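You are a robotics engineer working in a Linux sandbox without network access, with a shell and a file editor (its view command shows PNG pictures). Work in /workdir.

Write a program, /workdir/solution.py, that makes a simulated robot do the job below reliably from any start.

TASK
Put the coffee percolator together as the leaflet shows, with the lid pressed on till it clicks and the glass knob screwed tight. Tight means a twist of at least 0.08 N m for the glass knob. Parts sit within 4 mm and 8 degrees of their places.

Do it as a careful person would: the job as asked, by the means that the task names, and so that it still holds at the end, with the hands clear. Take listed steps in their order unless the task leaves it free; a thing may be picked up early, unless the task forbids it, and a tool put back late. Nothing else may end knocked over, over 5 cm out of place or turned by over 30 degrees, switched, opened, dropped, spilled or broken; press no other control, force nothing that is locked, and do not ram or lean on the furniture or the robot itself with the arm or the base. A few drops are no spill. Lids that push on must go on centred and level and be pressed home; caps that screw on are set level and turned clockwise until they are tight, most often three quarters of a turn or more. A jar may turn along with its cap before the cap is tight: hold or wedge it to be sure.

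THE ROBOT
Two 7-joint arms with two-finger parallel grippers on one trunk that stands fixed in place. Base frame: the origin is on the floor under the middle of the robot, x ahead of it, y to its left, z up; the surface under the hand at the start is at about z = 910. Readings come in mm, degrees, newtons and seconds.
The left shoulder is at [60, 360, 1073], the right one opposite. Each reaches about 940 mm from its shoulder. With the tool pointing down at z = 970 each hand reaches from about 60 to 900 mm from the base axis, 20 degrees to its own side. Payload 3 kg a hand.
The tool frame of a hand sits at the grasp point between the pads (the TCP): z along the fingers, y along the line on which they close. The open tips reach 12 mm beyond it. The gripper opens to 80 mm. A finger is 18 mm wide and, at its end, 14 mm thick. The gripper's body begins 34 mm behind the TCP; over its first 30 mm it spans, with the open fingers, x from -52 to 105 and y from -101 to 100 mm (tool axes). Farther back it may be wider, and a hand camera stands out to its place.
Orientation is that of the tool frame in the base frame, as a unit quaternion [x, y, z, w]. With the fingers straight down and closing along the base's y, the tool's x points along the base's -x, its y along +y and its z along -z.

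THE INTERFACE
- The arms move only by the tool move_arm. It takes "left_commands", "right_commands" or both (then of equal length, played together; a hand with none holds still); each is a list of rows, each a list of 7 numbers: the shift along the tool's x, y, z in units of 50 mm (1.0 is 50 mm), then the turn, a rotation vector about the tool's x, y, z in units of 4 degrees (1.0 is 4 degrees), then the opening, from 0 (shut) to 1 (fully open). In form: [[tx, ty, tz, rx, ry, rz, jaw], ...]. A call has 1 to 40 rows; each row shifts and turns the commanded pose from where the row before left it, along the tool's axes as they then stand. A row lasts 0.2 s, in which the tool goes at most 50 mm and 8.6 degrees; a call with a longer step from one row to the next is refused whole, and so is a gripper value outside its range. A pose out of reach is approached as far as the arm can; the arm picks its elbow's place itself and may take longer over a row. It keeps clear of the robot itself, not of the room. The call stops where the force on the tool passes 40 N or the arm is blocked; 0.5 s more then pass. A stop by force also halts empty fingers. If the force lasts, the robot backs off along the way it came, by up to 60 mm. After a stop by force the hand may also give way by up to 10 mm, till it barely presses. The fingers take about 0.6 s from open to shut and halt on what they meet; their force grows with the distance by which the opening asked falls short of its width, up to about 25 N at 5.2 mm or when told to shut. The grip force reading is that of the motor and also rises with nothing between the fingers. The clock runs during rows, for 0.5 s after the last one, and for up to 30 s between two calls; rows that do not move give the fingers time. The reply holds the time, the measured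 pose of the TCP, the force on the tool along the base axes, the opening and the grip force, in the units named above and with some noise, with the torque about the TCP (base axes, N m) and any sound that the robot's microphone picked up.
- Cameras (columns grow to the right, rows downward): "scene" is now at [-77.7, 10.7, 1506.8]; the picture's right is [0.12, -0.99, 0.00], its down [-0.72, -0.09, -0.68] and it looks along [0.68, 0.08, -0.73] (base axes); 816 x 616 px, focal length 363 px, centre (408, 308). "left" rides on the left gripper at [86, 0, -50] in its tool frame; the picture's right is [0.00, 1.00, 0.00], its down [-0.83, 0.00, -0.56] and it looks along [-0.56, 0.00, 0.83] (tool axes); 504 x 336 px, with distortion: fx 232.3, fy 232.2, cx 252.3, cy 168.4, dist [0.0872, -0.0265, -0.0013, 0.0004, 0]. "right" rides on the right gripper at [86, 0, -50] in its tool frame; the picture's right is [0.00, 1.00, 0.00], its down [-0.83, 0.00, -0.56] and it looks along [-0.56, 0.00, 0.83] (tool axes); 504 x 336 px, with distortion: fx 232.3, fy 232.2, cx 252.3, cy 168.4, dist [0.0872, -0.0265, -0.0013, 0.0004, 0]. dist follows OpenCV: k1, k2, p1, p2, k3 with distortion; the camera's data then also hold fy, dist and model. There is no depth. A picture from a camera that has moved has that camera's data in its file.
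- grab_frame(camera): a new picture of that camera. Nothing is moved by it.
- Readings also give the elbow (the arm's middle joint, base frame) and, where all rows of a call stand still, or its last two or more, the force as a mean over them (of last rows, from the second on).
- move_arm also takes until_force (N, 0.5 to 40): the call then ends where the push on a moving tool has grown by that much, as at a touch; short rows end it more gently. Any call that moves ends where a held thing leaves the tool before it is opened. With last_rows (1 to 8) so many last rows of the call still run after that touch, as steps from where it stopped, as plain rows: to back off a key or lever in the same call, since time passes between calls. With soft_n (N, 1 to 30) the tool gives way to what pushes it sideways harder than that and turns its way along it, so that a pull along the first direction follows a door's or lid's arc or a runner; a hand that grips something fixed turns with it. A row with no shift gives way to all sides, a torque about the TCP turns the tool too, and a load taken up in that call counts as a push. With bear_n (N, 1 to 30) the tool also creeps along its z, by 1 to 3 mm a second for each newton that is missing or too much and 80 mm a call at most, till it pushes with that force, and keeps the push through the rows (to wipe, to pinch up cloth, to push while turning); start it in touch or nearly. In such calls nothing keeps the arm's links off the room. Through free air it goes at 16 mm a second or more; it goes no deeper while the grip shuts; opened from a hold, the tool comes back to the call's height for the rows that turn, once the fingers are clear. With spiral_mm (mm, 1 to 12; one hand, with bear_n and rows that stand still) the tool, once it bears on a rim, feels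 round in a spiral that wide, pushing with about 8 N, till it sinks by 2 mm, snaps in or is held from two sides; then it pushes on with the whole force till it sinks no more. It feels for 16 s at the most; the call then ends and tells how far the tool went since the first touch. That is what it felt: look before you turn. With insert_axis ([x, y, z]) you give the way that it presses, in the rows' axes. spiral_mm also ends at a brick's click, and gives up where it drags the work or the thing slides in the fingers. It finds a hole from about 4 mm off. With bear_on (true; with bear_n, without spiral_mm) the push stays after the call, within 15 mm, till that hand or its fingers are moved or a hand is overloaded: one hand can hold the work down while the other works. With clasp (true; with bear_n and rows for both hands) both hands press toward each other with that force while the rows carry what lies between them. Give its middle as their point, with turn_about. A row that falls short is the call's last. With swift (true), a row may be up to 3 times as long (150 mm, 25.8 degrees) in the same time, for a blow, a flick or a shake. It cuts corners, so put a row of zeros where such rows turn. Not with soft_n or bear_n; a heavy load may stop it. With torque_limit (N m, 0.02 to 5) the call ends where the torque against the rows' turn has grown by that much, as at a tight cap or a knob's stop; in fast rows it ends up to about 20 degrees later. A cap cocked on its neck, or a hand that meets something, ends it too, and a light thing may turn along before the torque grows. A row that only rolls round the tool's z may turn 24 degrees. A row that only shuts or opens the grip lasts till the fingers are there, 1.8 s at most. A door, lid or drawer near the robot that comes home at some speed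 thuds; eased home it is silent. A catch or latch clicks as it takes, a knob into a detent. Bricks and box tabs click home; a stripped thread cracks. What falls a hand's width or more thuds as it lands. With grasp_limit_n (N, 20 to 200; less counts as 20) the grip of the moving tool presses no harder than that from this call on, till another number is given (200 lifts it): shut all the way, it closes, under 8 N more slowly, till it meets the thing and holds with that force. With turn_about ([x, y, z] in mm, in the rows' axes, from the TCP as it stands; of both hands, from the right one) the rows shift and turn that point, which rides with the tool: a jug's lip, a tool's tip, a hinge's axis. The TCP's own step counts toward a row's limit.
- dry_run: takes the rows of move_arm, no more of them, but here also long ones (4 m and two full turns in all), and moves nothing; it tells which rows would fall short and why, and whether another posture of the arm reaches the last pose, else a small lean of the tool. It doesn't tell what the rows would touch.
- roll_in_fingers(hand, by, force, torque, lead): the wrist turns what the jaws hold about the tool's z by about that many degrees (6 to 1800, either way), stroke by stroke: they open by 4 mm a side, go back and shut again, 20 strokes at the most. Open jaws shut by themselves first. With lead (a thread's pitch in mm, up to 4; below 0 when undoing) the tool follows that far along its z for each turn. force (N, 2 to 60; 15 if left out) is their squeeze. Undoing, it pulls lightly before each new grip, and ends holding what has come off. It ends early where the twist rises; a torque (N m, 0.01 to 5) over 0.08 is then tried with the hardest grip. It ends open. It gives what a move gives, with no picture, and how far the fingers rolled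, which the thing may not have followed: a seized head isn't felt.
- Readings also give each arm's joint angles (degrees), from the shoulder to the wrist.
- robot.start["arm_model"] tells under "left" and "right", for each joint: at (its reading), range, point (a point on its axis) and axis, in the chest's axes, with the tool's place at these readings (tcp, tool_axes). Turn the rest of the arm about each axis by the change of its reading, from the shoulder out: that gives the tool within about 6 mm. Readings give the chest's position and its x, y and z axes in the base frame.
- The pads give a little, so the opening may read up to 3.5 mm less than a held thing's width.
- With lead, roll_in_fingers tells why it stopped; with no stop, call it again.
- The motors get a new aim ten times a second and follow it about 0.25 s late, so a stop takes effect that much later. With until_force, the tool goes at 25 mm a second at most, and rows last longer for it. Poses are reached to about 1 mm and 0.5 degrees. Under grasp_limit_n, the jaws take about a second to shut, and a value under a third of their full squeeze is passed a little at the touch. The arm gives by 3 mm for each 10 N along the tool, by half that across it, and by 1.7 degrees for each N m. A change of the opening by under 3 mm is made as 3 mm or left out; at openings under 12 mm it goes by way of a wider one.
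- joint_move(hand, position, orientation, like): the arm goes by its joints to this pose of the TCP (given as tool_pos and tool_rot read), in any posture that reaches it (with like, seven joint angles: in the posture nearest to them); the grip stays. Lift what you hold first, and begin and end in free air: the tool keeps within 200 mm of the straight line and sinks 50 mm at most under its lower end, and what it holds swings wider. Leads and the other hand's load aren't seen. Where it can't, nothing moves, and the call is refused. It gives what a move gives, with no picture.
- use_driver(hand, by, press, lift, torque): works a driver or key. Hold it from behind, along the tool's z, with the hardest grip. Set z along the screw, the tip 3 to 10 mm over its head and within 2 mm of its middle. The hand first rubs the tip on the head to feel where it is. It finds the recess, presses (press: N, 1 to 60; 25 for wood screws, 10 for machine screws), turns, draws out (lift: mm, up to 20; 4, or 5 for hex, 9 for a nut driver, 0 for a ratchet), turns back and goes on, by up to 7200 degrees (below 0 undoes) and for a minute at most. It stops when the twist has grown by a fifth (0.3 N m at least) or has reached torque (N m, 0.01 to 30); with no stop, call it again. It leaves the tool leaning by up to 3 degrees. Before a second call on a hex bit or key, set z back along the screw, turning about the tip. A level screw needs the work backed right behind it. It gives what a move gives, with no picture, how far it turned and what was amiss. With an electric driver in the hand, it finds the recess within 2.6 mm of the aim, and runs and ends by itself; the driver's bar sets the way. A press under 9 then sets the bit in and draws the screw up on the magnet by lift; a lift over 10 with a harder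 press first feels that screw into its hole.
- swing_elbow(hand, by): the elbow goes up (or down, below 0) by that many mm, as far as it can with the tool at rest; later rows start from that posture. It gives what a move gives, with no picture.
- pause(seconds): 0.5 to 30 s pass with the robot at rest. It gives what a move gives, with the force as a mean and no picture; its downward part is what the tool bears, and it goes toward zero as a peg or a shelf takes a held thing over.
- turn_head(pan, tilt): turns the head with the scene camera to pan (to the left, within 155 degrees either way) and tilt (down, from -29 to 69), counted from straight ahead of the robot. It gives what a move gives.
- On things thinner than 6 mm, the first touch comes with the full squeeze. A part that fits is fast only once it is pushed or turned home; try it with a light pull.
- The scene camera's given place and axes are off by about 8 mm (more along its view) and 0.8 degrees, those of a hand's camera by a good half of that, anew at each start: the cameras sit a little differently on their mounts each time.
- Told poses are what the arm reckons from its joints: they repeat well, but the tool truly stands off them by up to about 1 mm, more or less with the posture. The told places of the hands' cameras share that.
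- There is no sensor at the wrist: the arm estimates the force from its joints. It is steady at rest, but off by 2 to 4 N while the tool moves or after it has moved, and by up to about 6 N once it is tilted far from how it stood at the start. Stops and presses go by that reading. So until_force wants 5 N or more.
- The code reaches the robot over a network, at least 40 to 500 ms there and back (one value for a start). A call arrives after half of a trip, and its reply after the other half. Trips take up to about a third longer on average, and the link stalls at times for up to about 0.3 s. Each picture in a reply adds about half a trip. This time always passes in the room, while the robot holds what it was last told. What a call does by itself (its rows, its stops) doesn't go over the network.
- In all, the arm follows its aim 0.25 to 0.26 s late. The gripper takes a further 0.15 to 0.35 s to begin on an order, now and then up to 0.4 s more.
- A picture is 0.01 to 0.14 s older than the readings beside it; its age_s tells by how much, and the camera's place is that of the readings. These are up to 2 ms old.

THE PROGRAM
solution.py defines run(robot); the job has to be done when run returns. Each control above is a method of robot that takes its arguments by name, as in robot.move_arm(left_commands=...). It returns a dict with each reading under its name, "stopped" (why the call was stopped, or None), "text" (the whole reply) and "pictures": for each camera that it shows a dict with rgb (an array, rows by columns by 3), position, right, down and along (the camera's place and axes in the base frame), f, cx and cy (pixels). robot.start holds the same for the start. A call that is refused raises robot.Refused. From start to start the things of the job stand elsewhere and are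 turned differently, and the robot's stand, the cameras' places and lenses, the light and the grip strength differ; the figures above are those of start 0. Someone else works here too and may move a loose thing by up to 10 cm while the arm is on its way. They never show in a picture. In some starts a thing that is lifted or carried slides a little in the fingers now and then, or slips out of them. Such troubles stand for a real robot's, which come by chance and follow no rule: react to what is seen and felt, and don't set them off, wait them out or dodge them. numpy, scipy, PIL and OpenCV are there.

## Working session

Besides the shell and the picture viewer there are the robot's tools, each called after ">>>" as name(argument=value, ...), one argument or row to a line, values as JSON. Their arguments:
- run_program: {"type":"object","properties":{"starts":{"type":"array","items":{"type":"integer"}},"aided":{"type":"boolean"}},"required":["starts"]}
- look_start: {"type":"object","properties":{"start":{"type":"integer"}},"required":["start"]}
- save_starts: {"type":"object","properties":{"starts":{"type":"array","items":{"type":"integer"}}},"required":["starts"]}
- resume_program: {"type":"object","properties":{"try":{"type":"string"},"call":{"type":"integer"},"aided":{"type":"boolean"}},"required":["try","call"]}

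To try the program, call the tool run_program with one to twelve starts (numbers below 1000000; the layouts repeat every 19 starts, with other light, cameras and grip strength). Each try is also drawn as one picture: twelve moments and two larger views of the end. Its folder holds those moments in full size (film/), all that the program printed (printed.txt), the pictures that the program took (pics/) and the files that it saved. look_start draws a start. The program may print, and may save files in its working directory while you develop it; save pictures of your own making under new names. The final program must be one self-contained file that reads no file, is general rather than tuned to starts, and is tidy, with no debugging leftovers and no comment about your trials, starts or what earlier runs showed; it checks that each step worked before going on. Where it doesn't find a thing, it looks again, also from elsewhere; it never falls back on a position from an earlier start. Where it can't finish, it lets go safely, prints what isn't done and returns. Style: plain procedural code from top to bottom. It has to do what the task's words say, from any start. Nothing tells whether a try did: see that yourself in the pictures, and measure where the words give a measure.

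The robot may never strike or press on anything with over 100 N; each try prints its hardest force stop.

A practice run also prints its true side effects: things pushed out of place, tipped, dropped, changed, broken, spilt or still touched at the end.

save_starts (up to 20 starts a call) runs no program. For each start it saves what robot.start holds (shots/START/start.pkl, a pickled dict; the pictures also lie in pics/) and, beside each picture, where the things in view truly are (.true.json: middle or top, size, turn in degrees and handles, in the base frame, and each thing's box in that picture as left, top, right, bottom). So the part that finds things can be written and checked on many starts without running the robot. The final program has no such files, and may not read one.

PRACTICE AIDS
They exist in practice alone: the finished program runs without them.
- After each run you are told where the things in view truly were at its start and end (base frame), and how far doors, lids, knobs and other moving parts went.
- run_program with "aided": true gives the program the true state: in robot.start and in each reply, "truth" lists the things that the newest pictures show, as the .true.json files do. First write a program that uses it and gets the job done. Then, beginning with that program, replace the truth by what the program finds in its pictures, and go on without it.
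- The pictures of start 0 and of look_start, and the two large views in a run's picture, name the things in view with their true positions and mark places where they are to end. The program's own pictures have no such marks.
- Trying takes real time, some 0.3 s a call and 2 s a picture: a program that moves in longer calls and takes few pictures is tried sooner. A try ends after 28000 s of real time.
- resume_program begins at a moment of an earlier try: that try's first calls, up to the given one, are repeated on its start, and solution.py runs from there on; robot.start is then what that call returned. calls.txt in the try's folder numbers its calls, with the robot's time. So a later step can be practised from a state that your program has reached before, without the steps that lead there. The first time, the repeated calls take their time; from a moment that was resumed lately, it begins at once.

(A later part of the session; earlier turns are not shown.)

```bash
cd /workdir && cat src/25_find* src/30_room* src/35_fallen*
```

```text
# ---------------------------------------------------------------- finding the parts in pictures

RINGS = {
    'pot': [(45.6, 135, 1), (49.1, 134.3, 0.6)],
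    'stem': [(29, 5, 1)],
    'basket': [(32.5, 44.5, 1), (36, 44.5, 0.7), (4.7, 42, 0.4), (7.4, 42, 0.3)],
    'plate': [(35.9, 3.3, 1), (4.9, 16.3, 0.5)],
    'lid': [(50.5, 10.3, 1), (12.3, 30, 0.5), (16.5, 31.5, 0.2)],
    'tip': [(2.5, 136, 1)],
}
HULLS = {
    'knob': [(11.5, 0), (16.2, 8.5), (16.2, 21.5), (13.7, 26.3), (6, 30.5)],
    'spring': [(7, 0.7), (7, 15.3)],
}
HANDLE = [(60, 116), (68, 116), (76, 115), (84, 110), (88, 100), (88, 88), (88, 76), (88, 64), (86, 52)]
FINE = 1.5


def laid_flat(view, box, z):
    """The picture's log colours on a level grid, where they are usable, and where they are dull as steel or glass."""
    grid = level_grid(box, z, FINE)
    pixels = project(view, grid)
    away = grid - camera_pose(view)[0]
    usable = (sample(view['clear'], pixels) > 0.99) & (np.hypot(away[..., 0], away[..., 1]) < -1.5 * away[..., 2])
    usable = cv2.erode(usable.astype(np.float32), np.ones((5, 5)))
    return sample(view['log'], pixels), usable, usable * sample(view['dull'], pixels)


def unhidden(view, name):
    """The view without the stretches that the other parts cover."""
    clear = view['clear'].copy()
    for x, y, radius, top in columns(skip=[name, ARM[view['hand']]['holds']]):
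        hull_mask(view, [x, y, 0] + radius * CIRCLE + np.array([ROOM['z'], top])[:, None, None] * UP, clear)
    return dict(view, clear=clear)


def polar_kernel(reach):
    steps = FINE * np.arange(-int(reach / FINE), int(reach / FINE) + 1)
    return np.hypot(steps[:, None], steps[None]), np.arctan2(steps[None], steps[:, None])


def spread(image, kernel, total=None):
    return cv2.filter2D(image, -1, kernel / (total or kernel.sum()), borderType=cv2.BORDER_CONSTANT)


def ring_scores(view, name, box, z):
    """For each place of the foot: how well edges follow the part's circles, and how much of them is in view."""
    score = seen = 0
    for radius, height, weight in RINGS[name]:
        flat, usable, dull = laid_flat(view, box, z + height)
        tones = cv2.GaussianBlur(flat @ TONES, (0, 0), 0.7)
        down, across = np.gradient(tones, axis=(0, 1))
        strength = dull / ((down ** 2 + across ** 2).sum(2) + 0.02 ** 2)
        out, angle = polar_kernel(radius + 4)
        ring = np.exp(-0.5 * (out - radius) ** 2)
        total = ring.sum() * sum(w for _, _, w in RINGS[name]) / weight
        score += spread((down ** 2 - across ** 2).sum(2) * strength, ring * np.cos(2 * angle), total)
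        score += spread(2 * (down * across).sum(2) * strength, ring * np.sin(2 * angle), total)
        seen += spread(usable, ring, total)
    return score, seen


def blob_contrast(layer, radius, around):
    """By how much a disc stands above all that lies round it."""
    out, angle = polar_kernel(around[1])
    ring = (out > around[0]) & (out < around[1])
    sides = [spread(layer, ring * (np.cos(angle - side) > 0.85)) for side in np.radians(range(0, 360, 45))]
    return spread(layer, 1.0 * (out < radius)) - np.sort(sides, 0)[-2:].mean(0)


def blob_scores(view, name, box, z):
    """The same for the knob, by its green tint, and for the spring, by its dark bore and its glinting coils."""
    flat, usable, dull = laid_flat(unhidden(view, name), box, z + (15 if name == 'knob' else 9))
    disc = 1.0 * (polar_kernel(30)[0] < (22 if name == 'knob' else 11))
    seen = 1.0 * (spread(usable, disc) > 0.97)
    if name == 'knob':
        cues = [blob_contrast(flat @ np.float32([-1, 0.7, 0.3]), 14, (22, 28)) / 0.16]
    else:
        grey = flat.mean(2)
        ground = cv2.medianBlur(np.uint8(grey * 45), 25) / np.float32(45)
        slope = np.hypot(*np.gradient(cv2.GaussianBlur(grey, (0, 0), 0.6)))
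        cues = [cv2.dilate(blob_contrast(-grey, 3.5, (8, 13)), np.ones((3, 3))) / 0.6,
                blob_contrast(np.minimum(np.abs(grey - ground), 0.5), 7, (14, 24)) / 0.25,
                blob_contrast(np.minimum(slope, 0.2), 7, (14, 24)) / 0.08]
    return np.clip(cues, 0, 1).mean(0) * seen * (spread(dull, disc) > 0.85), seen


def scan(views, name, box, z):
    """Places of a level grid and how much the part seems to stand at each, from 0 to about 1."""
    score, seen = 0, 0
    for view in views:
        fit, part = (ring_scores if name in RINGS else blob_scores)(view, name, box, z)
        score, seen = score + fit, seen + part
    return level_grid(box, z, FINE), score / np.maximum(seen, 0.7 + 0.15 * len(views))


def outline(view, name, foot, axes=np.eye(3)):
    """Points on a part's edges, counted from its foot, with their normals in the picture and their weights."""
    if name in RINGS:
        loops = np.array([radius * CIRCLE + height * UP for radius, height, _ in RINGS[name]]) @ axes.T
        weights = [weight for _, _, weight in RINGS[name]]
    else:
        points = np.vstack([radius * CIRCLE + height * UP for radius, height in HULLS[name]]) @ axes.T
        pixels = project(view, foot + points)
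        hull = cv2.convexHull(pixels, returnPoints=False).ravel()
        hull = np.r_[hull, hull[0]]
        way = np.r_[0, np.cumsum(np.linalg.norm(np.diff(pixels[hull], axis=0), axis=1))]
        steps = np.linspace(0, way[-1], len(CIRCLE), endpoint=False)
        loops, weights = np.array([np.interp(steps, way, points[hull, k]) for k in range(3)]).T[None], [1]
    pixels = project(view, foot + loops)
    normals = (np.roll(pixels, 1, 1) - np.roll(pixels, -1, 1))[..., ::-1] * [1, -1]
    normals /= np.linalg.norm(normals, axis=-1, keepdims=True) + 1e-6
    return loops.reshape(-1, 3), normals.reshape(-1, 2), np.repeat(weights, len(CIRCLE)) / sum(weights) / len(CIRCLE)


def edge_match(view, feet, points, normals, weights):
    """How well the picture's edges follow an outline set at each of these places."""
    pixels = project(view, feet[:, None] + points)
    slopes = sample(view['slopes'], pixels).reshape(pixels.shape + (2,))
    across = np.linalg.norm(np.einsum('knit,ni->knt', slopes, normals), axis=-1)
    along = np.linalg.norm(np.einsum('knit,ni->knt', slopes, normals[:, ::-1] * [1, -1]), axis=-1)
    seen = sample(view['clear'], pixels) * weights
    return ((across / (across + 0.12) - along / (along + 0.12)) * seen).sum(1) / np.maximum(seen.sum(1), 0.7)


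def refine(view, name, foot, reach=4.0):
    """The place near this one where the part fits the picture best, and how well it fits."""
    for span, step in ((reach, 0.5), (0.5, 0.125)):
        feet = foot + level_grid((-span, span + 0.01) * 2, 0, step).reshape(-1, 3)
        match = edge_match(view, feet, *outline(view, name, foot))
        foot = feet[match.argmax()]
    return foot, match.max()


def peaks(grid, score, count):
    """The best places, well apart from each other, with their scores."""
    found, score = [], score.copy()
    for _ in range(count):
        best = np.unravel_index(score.argmax(), score.shape)
        found.append((grid[best], score[best]))
        score[np.linalg.norm(grid - grid[best], axis=-1) < 18] = -1
    return found


def handle_bearing(views, pot):
    """The direction of the pot's black handle."""
    angles = np.arange(0, 360, 2)
    ways = np.array([heading(angle) for angle in angles])
    path = np.array([pot + out * ways + height * UP for out, height in HANDLE])
    score = seen = 0
    for view in views:
        clear = view['clear'].copy()
        hull_mask(view, pot + 54 * CIRCLE + np.array([0, 138])[:, None, None] * UP, clear)
        pixels = project(view, path)
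        grey, shown = sample(view['log'].mean(2), pixels), sample(clear, pixels) > 0.99
        sides = np.minimum(*[np.roll(np.where(shown, grey, 9), by, 1) for by in (-8, 8)])
        shown &= sides < 9
        score, seen = score + (np.clip((sides - grey) / 0.7, -0.3, 1) * shown).sum(0), seen + shown.sum(0)
    score = score / np.maximum(seen, 3 + len(views))
    score = np.mean([np.roll(score, by) for by in range(-2, 3)], 0)
    return angles[score.argmax()]


# ---------------------------------------------------------------- free room over the counter

def front_edge(views):
    """The x at which the bright counter begins."""
    grid = level_grid((300, 800, -250, 250), COUNTER, 4.0)
    steps = 0
    for view in views:
        pixels = project(view, grid)
        grey, clear = sample(view['log'], pixels).mean(2), sample(view['clear'], pixels)
        steps = steps + (np.clip(grey[4:] - grey[:-4], -0.5, 0.5) * clear[4:] * clear[:-4]).sum(1)
    return grid[2 + np.argmax(steps), 0, 0]


def agreed_surface(views, z):
    """Per view: the cells of this level at which two other views show the same pattern."""
    grid = level_grid(ROOM['box'], z, CELL / 2)
    layers = []
    for view in views:
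        texture, usable = counter_texture(view, grid, CELL / 2)
        texture = np.clip(texture, -0.06, 0.06)
        layers.append((texture / (np.sqrt(cv2.GaussianBlur(texture ** 2, (0, 0), 3)) + 1e-4), usable))
    votes = np.zeros((len(views),) + grid.shape[:2], np.uint8)
    for a in range(len(views)):
        for b in range(a):
            if np.linalg.norm(views[a]['position'] - views[b]['position']) > 60:
                alike = cv2.GaussianBlur(layers[a][0] * layers[b][0], (0, 0), 3) > 0.55
                votes[[a, b]] += alike & layers[a][1] & layers[b][1]
    return np.array([cv2.morphologyEx(np.uint8(agreed >= 2), cv2.MORPH_OPEN, np.ones((7, 7))) for agreed in votes])


def map_heights(views):
    """Map how high things can be: where views agree on a pattern, there is a surface and their sight lines are free."""
    box, z = ROOM['box'], ROOM['z']
    grid = level_grid(box, z, CELL)
    height = np.full(grid.shape[:2], 100, np.float32)
    for top in (0, 14, 20, 26, 32, 38):
        surfaces = agreed_surface(views, z + top)
        if top == 0:
            ROOM['bare'] = surfaces.sum(0)[::2, ::2] >= 2
        else:
            surfaces &= surfaces.sum(0) >= 4
        for view, surface in zip(views, surfaces):
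            place = camera_pose(view)[0]
            for level in range(top, 100, 8):
                below = place[:2] + (grid[..., :2] - place[:2]) * (place[2] - z - top) / (place[2] - z - level)
                cells = np.float32((below - [box[0], box[2]]) / (CELL / 2))
                free = cv2.remap(surface, cells[..., 1], cells[..., 0], cv2.INTER_NEAREST) > 0
                height[free] = np.minimum(height[free], level)
    ROOM['height'] = height


def map_clutter():
    """Map the things that are not the percolator's parts."""
    grid, height = level_grid(ROOM['box'], ROOM['z'], CELL), ROOM['height']
    taken = ~ROOM['bare'] & (grid[..., 0] > ROOM['edge'] + 20) & (gaps_to(grid, columns()) > 18)
    taken = cv2.morphologyEx(taken.astype(np.uint8), cv2.MORPH_OPEN, np.ones((4, 4)))
    tall = cv2.morphologyEx(taken & (height > 60), cv2.MORPH_CLOSE, np.ones((5, 5)))
    tall = taken & cv2.dilate(cv2.morphologyEx(tall, cv2.MORPH_OPEN, np.ones((15, 15))), np.ones((9, 9)))
    ROOM['to_any'] = CELL * cv2.distanceTransform(1 - taken, cv2.DIST_L2, 5)
    ROOM['to_tall'] = CELL * cv2.distanceTransform(1 - tall, cv2.DIST_L2, 5)
    ROOM['low'] = cv2.GaussianBlur(cv2.dilate(height * taken, np.ones((5, 5))), (0, 0), 1.5)


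def look_up(layer, points):
    box, layer = ROOM['box'], ROOM[layer]
    i = np.clip(np.rint((points[..., 0] - box[0]) / CELL), 0, layer.shape[0] - 1).astype(int)
    j = np.clip(np.rint((points[..., 1] - box[2]) / CELL), 0, layer.shape[1] - 1).astype(int)
    return layer[i, j]


def pot_columns(at):
    stands = [(0, 54, 135), (68, 11, 124), (88, 11, 124), (-68, 13, 100), (-88, 13, 130)]
    stands += [(0, radius, PARTS[name]['seat'] + top) for name in PARTS_IN[4:] for radius, top in PARTS[name]['bulk']]
    return [(*(at + out * heading(ROOM['handle']))[:2], radius, at[2] + top) for out, radius, top in stands]


def columns(skip=()):
    """The parts as upright cylinders (x, y, radius, z of the top)."""
    found = []
    for name, at in PLACE.items():
        if name == 'pot' and name not in skip:
            found += pot_columns(at)
        elif name in FALLEN and name not in skip:
            found += [(x, y, radius + 2, z + radius + 2) for radius, height in EDGES[name]
                      for x, y, z in [at + height * FALLEN[name][:, 2]]]
        elif name not in skip:
            found += [(*at[:2], radius, at[2] + top) for radius, top in PARTS[name]['bulk']]
    return found


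def hand_points(hand, poses, opening, holds=None):
    """Points on the underside of the hand, the wrist and what the hand holds, for each pose."""
    ring = np.array([heading(angle) for angle in range(0, 360, 30)])
    points = [(x, side * (opening / 2 + y), z) for x in (-9, 9) for side in (1, -1)
              for y, z in ((0, 12), (14, 12), (16, -8), (26, -28))]
    points += [(x, y, -34) for x in (-27, 0, 27) for y in np.linspace(-101, 101, 13)]
    points += [(x, y, z) for y in (-16, 16) for x, z in ((-52, -38), (-52, -75), (55, -55), (80, -40), (110, -50))]
    points += [(x, side * 95, -115) for x in (-30, 30) for side in (1, -1)]
    points = np.vstack([points, 46 * ring - 100 * UP, 60 * ring - 160 * UP])
    poses = np.atleast_2d(poses)
    axes = Rotation.from_euler('ZY', poses[:, 3:] * [1, -1], degrees=True).as_matrix() * [-1, 1, -1]
    parts = [poses[:, None, :3] + points @ axes.transpose(0, 2, 1)]
    along = axes[:, :, 2]
    wrist = poses[:, :3] - 207 * along
    inward = SHOULDER[hand] - wrist
    offset = inward - along * (inward * along).sum(1, keepdims=True)
    joint = wrist + 88 * offset / np.linalg.norm(offset, axis=1, keepdims=True)
    inward *= [1, 1, 0] / np.linalg.norm(inward[:, :2], axis=1, keepdims=True)
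    parts.append((0.7 * joint + 0.3 * wrist + 74 * along)[:, None] + 40 * ring @ axes.transpose(0, 2, 1))
    for back in (0, 60, 120):
        parts.append((joint + back * inward + (0.2 * back - 60) * UP)[:, None] + 55 * ring)
    if holds:
        drop = PARTS[holds].get('grip', 135) + 3
        parts.append(poses[:, None, :3] + PARTS[holds]['bulk'][0][0] * ring - drop * UP)
    return np.concatenate(parts, 1)


def gaps_to(points, cylinders):
    gap = np.full(points.shape[:-1], 200.0)
    for x, y, radius, top in cylinders:
        aside = np.hypot(points[..., 0] - x, points[..., 1] - y) - radius
        gap = np.minimum(gap, np.hypot(np.maximum(aside, 0), np.maximum(points[..., 2] - top, 0)))
    return gap


def gap_cost(gap):
    return 30 * np.exp(-gap / 10) + 300 * (gap < 6)


def crowding(points, cylinders):
    """Cost of each set of points for coming near the parts, tall things and low clutter."""
    above = points[..., 2] - ROOM['z']
    to_tall = np.hypot(look_up('to_tall', points), np.maximum(above - TALLEST, 0))
    sunk = np.maximum(look_up('low', points) - above, 0)
    return gap_cost(gaps_to(points, cylinders).min(-1)) + gap_cost(to_tall.min(-1) - 4) + 0.15 * sunk.max(-1) \
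        + 0.01 * sunk.sum(-1)


def travel(robot, hand, goal):
    """Up, across at a height that clears everything, and down to the goal."""
    arm, start, goal = ARM[hand], pose_of(hand), np.asarray(goal, float)
    cylinders = columns(skip=[arm['holds']])
    for z in np.arange(max(start[2], goal[2]), 1340, 15):
        corners = raised(start, z - start[2]), raised(goal, z - goal[2])
        points = hand_points(hand, line_to(hand, *corners, 15.0), arm['jaw'], arm['holds'])
        if crowding(points, cylinders).max() < 5:
            break
    return move(robot, hand, *corners, goal)


# ---------------------------------------------------------------- finding a part that has fallen over

EDGES = {
    'stem': [(28, 3)] + [(2, height) for height in range(12, 132, 6)],
    'spring': [(6, 1), (6, 8), (6, 15)],
    'basket': [(35, 44), (33, 1), (6, 42)],
    'plate': [(35, 2), (7, 15)],
    'lid': [(50, 10), (45, 1), (14, 30)],
    'knob': [(11, 1), (15, 9), (15, 21), (8, 29)],
}
# Of a part on its side: where along its axis it may be taken, its width there,
# and between which tilts the hand may set it down.
LYING = {
    'stem': ((72, 84, 96, 108, 118), 8.0, (-65, 55)),
    'spring': ((8,), 14.0, (-45, 24)),
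    'basket': ((22,), 70.0, (-55, 32)),
    'knob': ((15,), 32.8, (-45, 24)),
}
VOXEL = 2.5


def new_edges(before, now):
    """Where a picture has sharp edges that an earlier one from the same pose has not."""
    old, new = [np.linalg.norm(view['slopes'], axis=-1) for view in (before, now)]
    pixels = np.stack(np.meshgrid(*[np.arange(n) for n in new.shape[::-1]]), -1)[::24, ::24]
    ground = on_level(now, sight_lines(now, pixels), ROOM['z'])
    warp = cv2.findHomography(pixels.reshape(-1, 2), project(before, ground), cv2.LMEDS)[0]
    old = cv2.warpPerspective(old, warp, new.shape[::-1], flags=cv2.INTER_LINEAR + cv2.WARP_INVERSE_MAP)
    return cv2.GaussianBlur(np.clip((new - 1.1 * cv2.dilate(old, np.ones((3, 3)))) / 0.06, 0, 1), (0, 0), 1.2)


def change_volume(views, known):
    """For points over the counter, apart from the known cylinders: how far all pictures show something new there."""
    edges = [np.log(new_edges(*pair) + 0.15) for pair in zip(ROOM['first'], views)]
    layers = []
    for height in np.arange(0, 80, VOXEL):
        grid = level_grid(ROOM['box'], ROOM['z'] + height, VOXEL)
        total, seen = 0, 0
        for view, new in zip(views, edges):
            pixels = project(view, grid)
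            shown = sample(view['clear'], pixels) > 0.99
            total, seen = total + sample(new, pixels) * shown, seen + shown
        layers.append(np.exp((total + np.log(0.15)) / (seen + 1)) * (gaps_to(grid, known) > 3))
    return np.stack(layers, -1)


def find_fallen(views, name):
    """The likeliest pose of a part among what is new: (score, foot, axes)."""
    volume = change_volume(views, columns(skip=[name]))
    origin = np.array([ROOM['box'][0], ROOM['box'][2], ROOM['z']])
    points = np.vstack([radius * CIRCLE[::2 if radius > 12 else 6 if radius > 4 else 24] + height * UP
                        for radius, height in EDGES[name]])
    middle = points.mean(0)

    def placed(values, points):
        turned = (points - middle) @ Rotation.from_euler('ZY', values[3:].T, degrees=True).as_matrix().transpose(0, 2, 1)
        return turned + values[:3].T[:, None] - turned[..., 2].min(1)[:, None, None] * UP

    def misfit(values):
        return -map_coordinates(volume, ((placed(values, points) - origin) / VOXEL).T, order=1).mean(0)

    blobs = cv2.GaussianBlur((volume ** 3).mean(2), (0, 0), 3)
    fits = [differential_evolution(misfit, [(x - 50, x + 50), (y - 50, y + 50), (z, z + 25), (-200, 200), (0, 180)],
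                                   popsize=40, maxiter=150, tol=1e-3, seed=0, polish=False, vectorized=True, updating='deferred')
            for (x, y, z), _ in peaks(level_grid(ROOM['box'], ROOM['z'], VOXEL), blobs, 8)]
    best = min(fits, key=lambda fit: fit.fun)
    log('fallen', name, np.array([-f.fun for f in fits]) * 100, best.x)  #DEV
    axes = Rotation.from_euler('ZY', best.x[3:], degrees=True)
    return -best.fun, placed(best.x[:, None], points)[0].mean(0) - axes.apply(middle), axes.as_matrix()
```

```bash
cd /workdir && cat src/40_look* src/50_job*
```

```text
# ---------------------------------------------------------------- looking round

def other(hand):
    return 'left' if hand == 'right' else 'right'


def nearer_hand(point):
    return min(SIDE, key=lambda hand: np.linalg.norm(point - SHOULDER[hand]))


def park(robot, hand):
    goal = np.array([340, 470 * SIDE[hand], 1260, 0, 0])
    if np.linalg.norm(ARM[hand]['at'] - goal[:3]) > 20:
        move(robot, hand, raised(pose_of(hand), max(0, 1225 - ARM[hand]['at'][2])), goal)


def look(robot, hand):
    reply = robot.grab_frame(camera=hand)
    listen(reply)
    return prepare(reply['pictures'][hand], hand)


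def viewing_pose(point, yaw, tilt, z, angle):
    """The pose at height z whose camera sees the point at this angle from the fingers' direction."""
    axes = tool_axes(yaw, tilt)
    line = axes @ [-np.sin(np.radians(angle)), 0, np.cos(np.radians(angle))]
    start = point - axes @ CAMERA_IN_TOOL
    return np.r_[start + line * (z - start[2]) / line[2], yaw, tilt]


def survey(robot, middle=40):
    """Pictures of the counter from above, by both hands and from all sides of this y."""
    views = []
    for hand in SIDE:
        park(robot, hand)
    for hand, side in SIDE.items():
        set_jaws(robot, hand, 80)
        move(robot, hand, (580, middle + 130 * side, 1220, -90 * side, -15))
        views.append(look(robot, hand))
        edge = ROOM.setdefault('edge', front_edge(views))
        for x, y, yaw, tilt in ((150, 400, -100, -20), (280, 400, -180, -25), (290, 150, -195, -35),
                                (130, 130, -185, -10), (90, 260, -10, 5), (130, 330, 80, -15)):
            move(robot, hand, (edge + x, middle + y * side, 1220, yaw * side, tilt))
            views.append(look(robot, hand))
        park(robot, hand)
    ROOM['box'] = (edge - 60, edge + 500, -620, 720)
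    return views


def shape_of(name):
    """What to look for and the height of its foot: a pot that has its lid on is told by the lid."""
    return ('lid', PARTS['lid']['seat']) if name == 'pot' and 'lid' in PARTS_IN else (name, 0)


def candidates(views, name, box, count):
    """The likeliest places of a part on the counter, with their scores."""
    shape, height = shape_of(name)
    grid, score = scan(views, shape, box, ROOM['z'] + height)
    grid[..., 2] = ROOM['z']
    depth = grid[..., 0] - ROOM['edge']
    score *= (depth > 0) * np.clip((450 - depth) / 120, 0.3, 1)
    for neighbour, at in PLACE.items():
        if neighbour != name and all(arm['holds'] != neighbour for arm in ARM.values()):
            apart = PARTS[neighbour]['bulk'][0][0] + PARTS[name]['bulk'][0][0] / 2
            score *= np.linalg.norm(grid - at, axis=-1) > apart - 4
    return peaks(grid, score, count)


def credit(name, at):
    """Less than 1 for a place with little bare counter round it, or where a near look did not show the part."""
    bare = look_up('bare', at + (PARTS[name]['bulk'][0][0] + 20) * CIRCLE).mean()
    misses = sum(missing == name and np.linalg.norm(at - place) < 12 for missing, place in NOT_THERE)
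    return np.clip(bare / 0.35, 0.3, 1) * 0.65 ** misses


def find_parts(views):
    """Note the likeliest place of each part that is still on the counter and map what else is there."""
    PLACE.clear()
    FALLEN.clear()
    map_heights(views)
    scores = {}
    for name in ('pot', 'lid', 'basket', 'plate', 'stem', 'knob', 'spring'):
        if name not in PARTS_IN:
            box = (ROOM['edge'] - 60, ROOM['edge'] + 460, -560, 640)
            options = [(at, score * credit(name, at)) for at, score in candidates(views, name, box, 8)]
            PLACE[name], scores[name] = max(options, key=lambda option: option[1])
        if name == 'pot':
            ROOM['handle'], ROOM['handle_seen_at'] = handle_bearing(views, PLACE[name]), PLACE[name]
    map_clutter()
    log('found', ROOM['handle'], {n: (PLACE[n][:2].round().tolist(), round(float(scores[n]), 2)) for n in PLACE})  #DEV
    return scores


def views_around(robot, point, turns, lowest, angle):
    """Pictures of a point from these sides, each from as low as the room allows."""
    hand = nearer_hand(point)
    park(robot, other(hand))
    set_jaws(robot, hand, 80)
    views = []
    for turn in turns:
        yaw = bearing(SHOULDER[hand], point) + turn * SIDE[hand]
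        poses = within_reach(hand, [viewing_pose(point, yaw, 0, z, angle) for z in range(lowest, 1240, 20)])
        cost = crowding(hand_points(hand, poses, 80), columns()) + 0.03 * poses[:, 2]
        travel(robot, hand, poses[cost.argmin()])
        views.append(look(robot, hand))
    return views


def find_handle(robot):
    pot = PLACE['pot']
    views = views_around(robot, pot + 100 * UP, (-170, 70, -50), 1220, 26)
    ROOM['handle'], ROOM['handle_seen_at'] = handle_bearing(views, pot), pot
    log('handle', ROOM['handle'])  #DEV


def spot(view, name):
    """Find a part in one near picture, where it was or moved from there; tells whether it shows."""
    before = PLACE[name]
    shape, height = shape_of(name)
    best = PARTS[shape]['least'], None
    for at, score in candidates([view], name, before[[0, 0, 1, 1]] + [-170, 170, -170, 170], 4):
        foot, fit = refine(view, shape, at + height * UP, 10.0)
        match = score * fit * (1.6 if np.linalg.norm((foot - before)[:2]) < 6 else 1)
        if match > best[0]:
            best = match, foot - height * UP
    log('spot', name, round(best[0], 2), best[1], off(name, best[1]))  #DEV
    if best[1] is not None:
        PLACE[name] = best[1]
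    return best[1] is not None


def search(robot, hand, name):
    """Look for a part that is not where it was: from higher up, then all over the counter."""
    yaw = bearing(SHOULDER[hand], PLACE[name]) - 90 * SIDE[hand]
    travel(robot, hand, viewing_pose(PLACE[name], yaw, 0, 1220, 24))
    if not spot(look(robot, hand), name):
        NOT_THERE.append((name, PLACE[name]))
        search_counter(robot, name)


def search_counter(robot, name):
    """Survey the counter anew for a part, which may have fallen over."""
    for middle in (40, 40, -5, 85):
        views = survey(robot, middle)
        standing = find_parts(views)[name]
        if middle == 40 and name in ('stem', 'basket'):
            score, foot, axes = find_fallen(views, name)
            if score > 0.33 and axes[2, 2] < 0.7 and standing < 0.5:
                PLACE[name], FALLEN[name] = foot, axes
                map_clutter()
                return
        if standing > 0.4:
            return
    raise Unfinished(f'the {name} was not found in a pose that the hands can take it from')


def stem_tip(view, reach=9.0):
    """The point of the counter under the stem's tip, or None if no tip shows near the pot's middle."""
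    foot, fit = refine(view, 'tip', PLACE['pot'], reach)
    log('tip', round(fit, 2), (foot - PLACE['pot']).round(1), off('stem', foot))  #DEV
    return foot if fit > 0.2 else None


# ---------------------------------------------------------------- choosing how to take a part

def grip_height(name, tilt):
    """A tilted finger reaches lower with its corner, so it grips a little higher."""
    tilt = np.radians(np.abs(tilt))
    return PARTS[name]['grip'] + 12 * np.cos(tilt) + 9 * np.sin(tilt) - 12


def round_poses(hand, point, tilts):
    """Poses at a point for every turn that the wrist can take and these tilts."""
    turns = bearing(SHOULDER[hand], point) + SIDE[hand] * np.arange(-195, 100, 15)
    return np.array([[*point, yaw, tilt] for tilt in tilts for yaw in turns])


def reaches_pot(hand, name, pot, tilts):
    tilts = np.atleast_1d(tilts)
    poses = np.tile([*pot, bearing(SHOULDER[hand], pot) + 180, 0], (len(tilts), 1))
    poses[:, 2] += PARTS[name]['entry'] + PARTS[name]['grip'] + 14
    poses[:, 4] = tilts
    return (stretch(hand, poses) < REACH - 4) & (tilts >= -25)


def miss_cost(hand, poses):
    """Cost of poses for being like one that came to nothing."""
    return sum(60 * (np.abs(poses - pose) < [12, 12, 12, 40, 15]).all(1) for by, pose in MISSED_GRASPS if by == hand)


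def standing_grasps(hand, name, at):
    """Poses that take a standing part from above, and what each costs by itself."""
    poses = round_poses(hand, at, (0, -12, -24, -36, -46))
    poses[:, 2] += grip_height(name, poses[:, 4])
    return poses, 0.5 * np.abs(poses[:, 4])


def righting_tilt(name, poses):
    """For grasps across a fallen part: the tilt at which the hand sets it down, and how far it then still leans."""
    axis = FALLEN[name][:, 2]
    sense = np.sign(np.cos(np.radians(poses[..., 3] - bearing((0, 0), axis))))
    upright = poses[..., 4] + sense * np.degrees(np.arccos(axis[2]))
    tilt = np.clip(upright, *LYING[name][2])
    return tilt, np.abs(upright - tilt)


def lying_grasps(hand, name, at):
    """Poses that take a fallen part across its axis, and what each costs by itself."""
    axis = FALLEN[name][:, 2]
    middle = bearing(SHOULDER[hand], at) - 47 * SIDE[hand]
    turns = [wrapped(bearing((0, 0), axis) + flip - middle) for flip in (0, 180)]
    poses = np.array([[*(at + waist * axis + 4 * UP), middle + turn, tilt] for waist in LYING[name][0]
                      for turn in turns if abs(turn) < 150 for tilt in range(-44, 30, 8)])
    points = hand_points(hand, poses, LYING[name][1] + 20)
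    short = np.maximum(ROOM['z'] + 2 - points[:, :16, 2].min(1), 0)
    poses[:, 2] += short
    grounded = points[:, 16:, 2].min(1) + short < ROOM['z'] + 5
    return poses, 0.1 * righting_tilt(name, poses)[1] ** 2 + 4 * short ** 2 + 1000 * grounded


def grasps(name, at):
    """Per hand: the poses that take a part from here, their points and their cost apart from the pot."""
    found = {}
    for hand in SIDE:
        poses, cost = (lying_grasps if name in FALLEN else standing_grasps)(hand, name, at)
        reached = np.maximum(stretch(hand, poses), stretch(hand, raised(poses, 45))) < REACH + 3
        if reached.any():
            poses, cost = poses[reached], cost[reached]
            points = hand_points(hand, poses, PARTS[name]['opening'])
            turn = np.abs(poses[:, 3] - bearing(SHOULDER[hand], at) + 60 * SIDE[hand])
            cost = cost + crowding(points, columns(skip=[name, 'pot'])) + 0.01 * turn
            found[hand] = poses, points, cost + 0.01 * stretch(hand, poses) + miss_cost(hand, poses)
    return found


def best_grasp(name, found, pot):
    """(cost, hand, pose, whether that hand can go on to the pot with this tilt)."""
    best = 1000.0, None, None, False
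    for hand, (poses, points, cost) in found.items():
        direct = reaches_pot(hand, name, pot, poses[:, 4]) & (name not in FALLEN)
        cost = cost + gap_cost(gaps_to(points, pot_columns(pot)).min(-1)) + 45 * ~direct
        k = cost.argmin()
        if cost[k] < best[0]:
            best = cost[k], hand, poses[k], direct[k]
    return best


def free_spots(name, radius):
    """Places on the bare counter with room for a part of this radius."""
    edge = ROOM['edge']
    spots = level_grid((edge + radius + 8, edge + 270 - radius, -400, 500), ROOM['z'], 15.0).reshape(-1, 3)
    room = np.minimum(look_up('to_any', spots), gaps_to(spots, columns(skip=[name])))
    return spots[room > radius + 12]


def overreach(pot):
    """Cost of a place of the pot for the hand that has to work upright on top of it."""
    excess = stretch(nearer_hand(pot), [*(pot + 200 * UP), 0, 0]) - REACH
    return 600 * (excess > 0) + max(excess + 30, 0)


# ---------------------------------------------------------------- taking, carrying and setting down

def holding(hand):
    return ARM[hand]['holds'] and abs(ARM[hand]['width'] - ARM[hand]['held_width']) < 3


def take_hold(hand, name, foot, width):
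    """Note how the part lies in the shut fingers; tells whether they are as far apart as it is wide."""
    arm = ARM[hand]
    arm.update(holds=name, held_width=width, upright=arm['tilt'], part=(foot - arm['at']) @ arm['axes'] * [1, 0, 1])
    return holding(hand)


def let_go(robot, hand, opening, rise=70):
    set_jaws(robot, hand, opening)
    ARM[hand]['holds'] = None
    move(robot, hand, raised(pose_of(hand), rise), step=20.0)


def come_over(robot, hand, name, pose, heights):
    """Come down over a part, looking at it at each height; the corrected pose, or None if that is off."""
    for height in heights:
        before = PLACE[name]
        if not travel(robot, hand, raised(pose, height)) and ARM[hand]['stopped']:
            MISSED_GRASPS.append((hand, pose))
            move(robot, hand, raised(pose_of(hand), 60))
            return None
        if not spot(look(robot, hand), name):
            MISSED_GRASPS.append((hand, pose))
            search(robot, hand, name)
            return None
        if np.linalg.norm(PLACE[name] - before) > 10:
            return None
        pose = pose + np.r_[PLACE[name] - before, 0, 0]
    return pose


def close_in(robot, hand, pose):
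    """Lower the open fingers the last stretch and shut them; tells whether they got there."""
    if move(robot, hand, raised(pose, 30)) and move(robot, hand, pose, step=5.0, until_force=8):
        set_jaws(robot, hand, 0)
        return True
    return False


def pick(robot, name, hand, pose):
    """Take a standing part and lift it a little; tells whether the fingers got hold of it."""
    park(robot, other(hand))
    set_jaws(robot, hand, PARTS[name]['opening'])
    pose = come_over(robot, hand, name, pose, (150, 55))
    if pose is None:
        return False
    if close_in(robot, hand, pose) and take_hold(hand, name, PLACE[name], PARTS[name]['width']):
        move(robot, hand, raised(pose, 25), step=10.0)
        return True
    MISSED_GRASPS.append((hand, pose))
    let_go(robot, hand, PARTS[name]['opening'])
    return False


def pick_fallen(robot, name, hand, pose):
    """Take a fallen part and note the tilt that rights it; tells whether the fingers got hold of it."""
    arm, width = ARM[hand], LYING[name][1]
    opening = min(width + 20, 80)
    park(robot, other(hand))
    set_jaws(robot, hand, opening)
    there = travel(robot, hand, raised(pose, 90))
    look(robot, hand)  #DEV
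    if not (there and close_in(robot, hand, pose) and take_hold(hand, name, PLACE[name], width)):
        MISSED_GRASPS.append((hand, pose))
        let_go(robot, hand, opening)
        search_counter(robot, name)
        return False
    tilt = righting_tilt(name, pose)[0]
    body = np.vstack([radius * CIRCLE + height * UP for radius, height in EDGES[name]]) @ FALLEN.pop(name).T
    body = (PLACE[name] + body - arm['at']) @ arm['axes'] @ tool_axes(0, tilt).T
    lowest = min(body[:, 2].min() - 1, hand_points(hand, [0, 0, 1000, 0, tilt], opening)[0, :, 2].min() - 1005)
    arm.update(upright=tilt, part=np.r_[body[:len(CIRCLE), :2].mean(0), lowest] @ tool_axes(0, tilt))
    log('righting', tilt, lowest, body[:, 2].min())  #DEV
    move(robot, hand, raised(pose, 40), step=10.0)
    return True


def carrying_pose(hand, foot, yaw):
    """The pose that brings the held part upright with its foot at this point."""
    arm = ARM[hand]
    return np.r_[foot - tool_axes(yaw, arm['upright']) @ arm['part'], yaw, arm['upright']]


def set_down(robot, hand, at, pose):
    """Set the held part down with this pose, unless it is lost on the way; tells whether it is there."""
    arm = ARM[hand]
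    name = arm['holds']
    if not holding(hand) or not travel(robot, hand, raised(pose, 25)) or not holding(hand):
        return False
    move(robot, hand, raised(pose, -2), step=3.0, until_force=6)
    PLACE[name] = at
    let_go(robot, hand, min(arm['held_width'] + 24, 80))
    return True


def set_aside(robot, hand, avoid=None):
    """Set the held part down where a hand can best take it to the pot, away from the point to avoid."""
    name = ARM[hand]['holds']
    options = []
    for at in free_spots(name, PARTS[name]['bulk'][0][0])[::5]:
        poses = np.array([carrying_pose(hand, at, pose[3]) for pose in round_poses(hand, at, [0])])
        poses = poses[stretch(hand, raised(poses, 45)) < REACH]
        if len(poses) and (avoid is None or np.linalg.norm(at - avoid) > 130):
            cost = crowding(hand_points(hand, poses, PARTS[name]['opening']), columns(skip=[name]))
            cost += 0.1 * np.abs(poses[:, 4]) * np.abs(poses[:, 3] - bearing(SHOULDER[hand], at) + 60 * SIDE[hand]) / 90
            onward = best_grasp(name, grasps(name, at), PLACE['pot'])
            total = cost.min() + onward[0] + 100 * (not onward[3]) + 0.02 * np.linalg.norm(at - PLACE[name])
            options.append((total, at, poses[cost.argmin()]))
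    for total, at, pose in sorted(options, key=lambda option: option[0])[:3]:
        log('aside', name, round(total), at, pose)  #DEV
        if set_down(robot, hand, at, pose) or not holding(hand):
            return
        move(robot, hand, raised(pose_of(hand), 40))
    raise Unfinished(f'there is no room to set the {name} down')


def clear_the_way(robot, name):
    """Set aside the loose part that most bars the way to this one; tells whether there was one."""
    options = []
    for neighbour in [part for part in PLACE if part not in (name, 'pot')]:
        at = PLACE.pop(neighbour)
        cost = best_grasp(name, grasps(name, PLACE[name]), PLACE['pot'])[0]
        PLACE[neighbour] = at
        taking, hand, pose, _ = best_grasp(neighbour, grasps(neighbour, at), PLACE['pot'])
        if max(cost, taking) < 300:
            options.append((cost + taking, neighbour, hand, pose))
    if options:
        _, neighbour, hand, pose = min(options, key=lambda option: option[0])
        if pick(robot, neighbour, hand, pose):
            set_aside(robot, hand, avoid=PLACE[name])
        if ARM[hand]['holds']:
            let_go(robot, hand, 60)
            search_counter(robot, neighbour)
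    return bool(options)


def rim_grasp(to):
    """(cost, hand, pose) of the best pinch of the pot's rim for taking it to this place."""
    pot = PLACE['pot']
    best = 1000.0, None, None
    for hand in SIDE:
        for side in (90, -90):
            poses = round_poses(hand, pot + 135 * UP, [0])
            poses[:, :3] += 49 * np.array([heading(yaw + side) for yaw in poses[:, 3]])
            cost = 1000.0 * (np.abs(wrapped(2 * (poses[:, 3] + side - ROOM['handle']))) < 50) + miss_cost(hand, poses)
            for ends in (poses, poses + np.r_[to - pot, 0, 0]):
                turn = np.abs(ends[:, 3] - bearing(SHOULDER[hand], ends[0]) + 45 * SIDE[hand])
                cost += crowding(hand_points(hand, ends, 24), columns(skip=['pot']))
                cost += 1000 * ((stretch(hand, raised(ends, 25)) > REACH + 3) | (turn > 152))
                cost += 0.005 * stretch(hand, ends)
            if cost.min() < best[0]:
                best = cost.min(), hand, poses[cost.argmin()]
    return best


def way_is_free(start, end):
    """Whether the pot, its handle and its spout pass everything on the straight way."""
    way = np.linspace(start, end, 12)
    cylinders = columns(skip=['pot'])
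    gaps = [gaps_to(way, cylinders) - 54, look_up('to_any', way) - 56, look_up('to_tall', way) - 110]
    gaps += [gaps_to(way + out * heading(ROOM['handle']) + 35 * UP, cylinders) - 18 for out in (-80, 80)]
    return all(gap.min() >= min(gap[0] - 3, 8) for gap in gaps)


def better_pot_place(names):
    """Where to move the pot if no hand reaches over it upright or it bars the way to a part; else None."""
    pot = PLACE['pot']
    found = {name: grasps(name, PLACE[name]) for name in names}

    def trouble(at):
        costs = [best_grasp(name, found[name], at)[0] for name in names] + [overreach(at)]
        urgent = len(costs) if names[0] == 'lid' else 1
        return sum(costs[:urgent]) + np.minimum(costs[urgent:], 170).sum()

    best = trouble(pot) - 120, None
    for at in free_spots('pot', 54):
        if np.linalg.norm(at - pot) < 220 and way_is_free(pot, at):
            cost = trouble(at) + 0.1 * np.linalg.norm(at - pot)
            if cost < best[0]:
                best = min(best, (cost + rim_grasp(at)[0], at), key=lambda option: option[0])
    log('room', round(trouble(pot)), round(best[0]), best[1])  #DEV
    return best[1]


def move_pot(robot, to):
    """Pinch the pot's rim and set it down at this place."""
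    _, hand, pose = rim_grasp(to)
    park(robot, other(hand))
    set_jaws(robot, hand, 24)
    pose = come_over(robot, hand, 'pot', pose, (150, 60))
    if pose is None:
        return
    shift = np.r_[to - PLACE['pot'], 0, 0]
    if close_in(robot, hand, pose) and 0.5 < ARM[hand]['width'] < 8:
        move(robot, hand, raised(pose, 6), raised(pose + shift, 6), raised(pose + shift, 1), step=10.0)
        PLACE['pot'] = PLACE['pot'] + (ARM[hand]['at'] - pose[:3]) * [1, 1, 0]
    else:
        MISSED_GRASPS.append((hand, pose))
    let_go(robot, hand, 24, 110)
    if not spot(look(robot, hand), 'pot'):
        search(robot, hand, 'pot')
```

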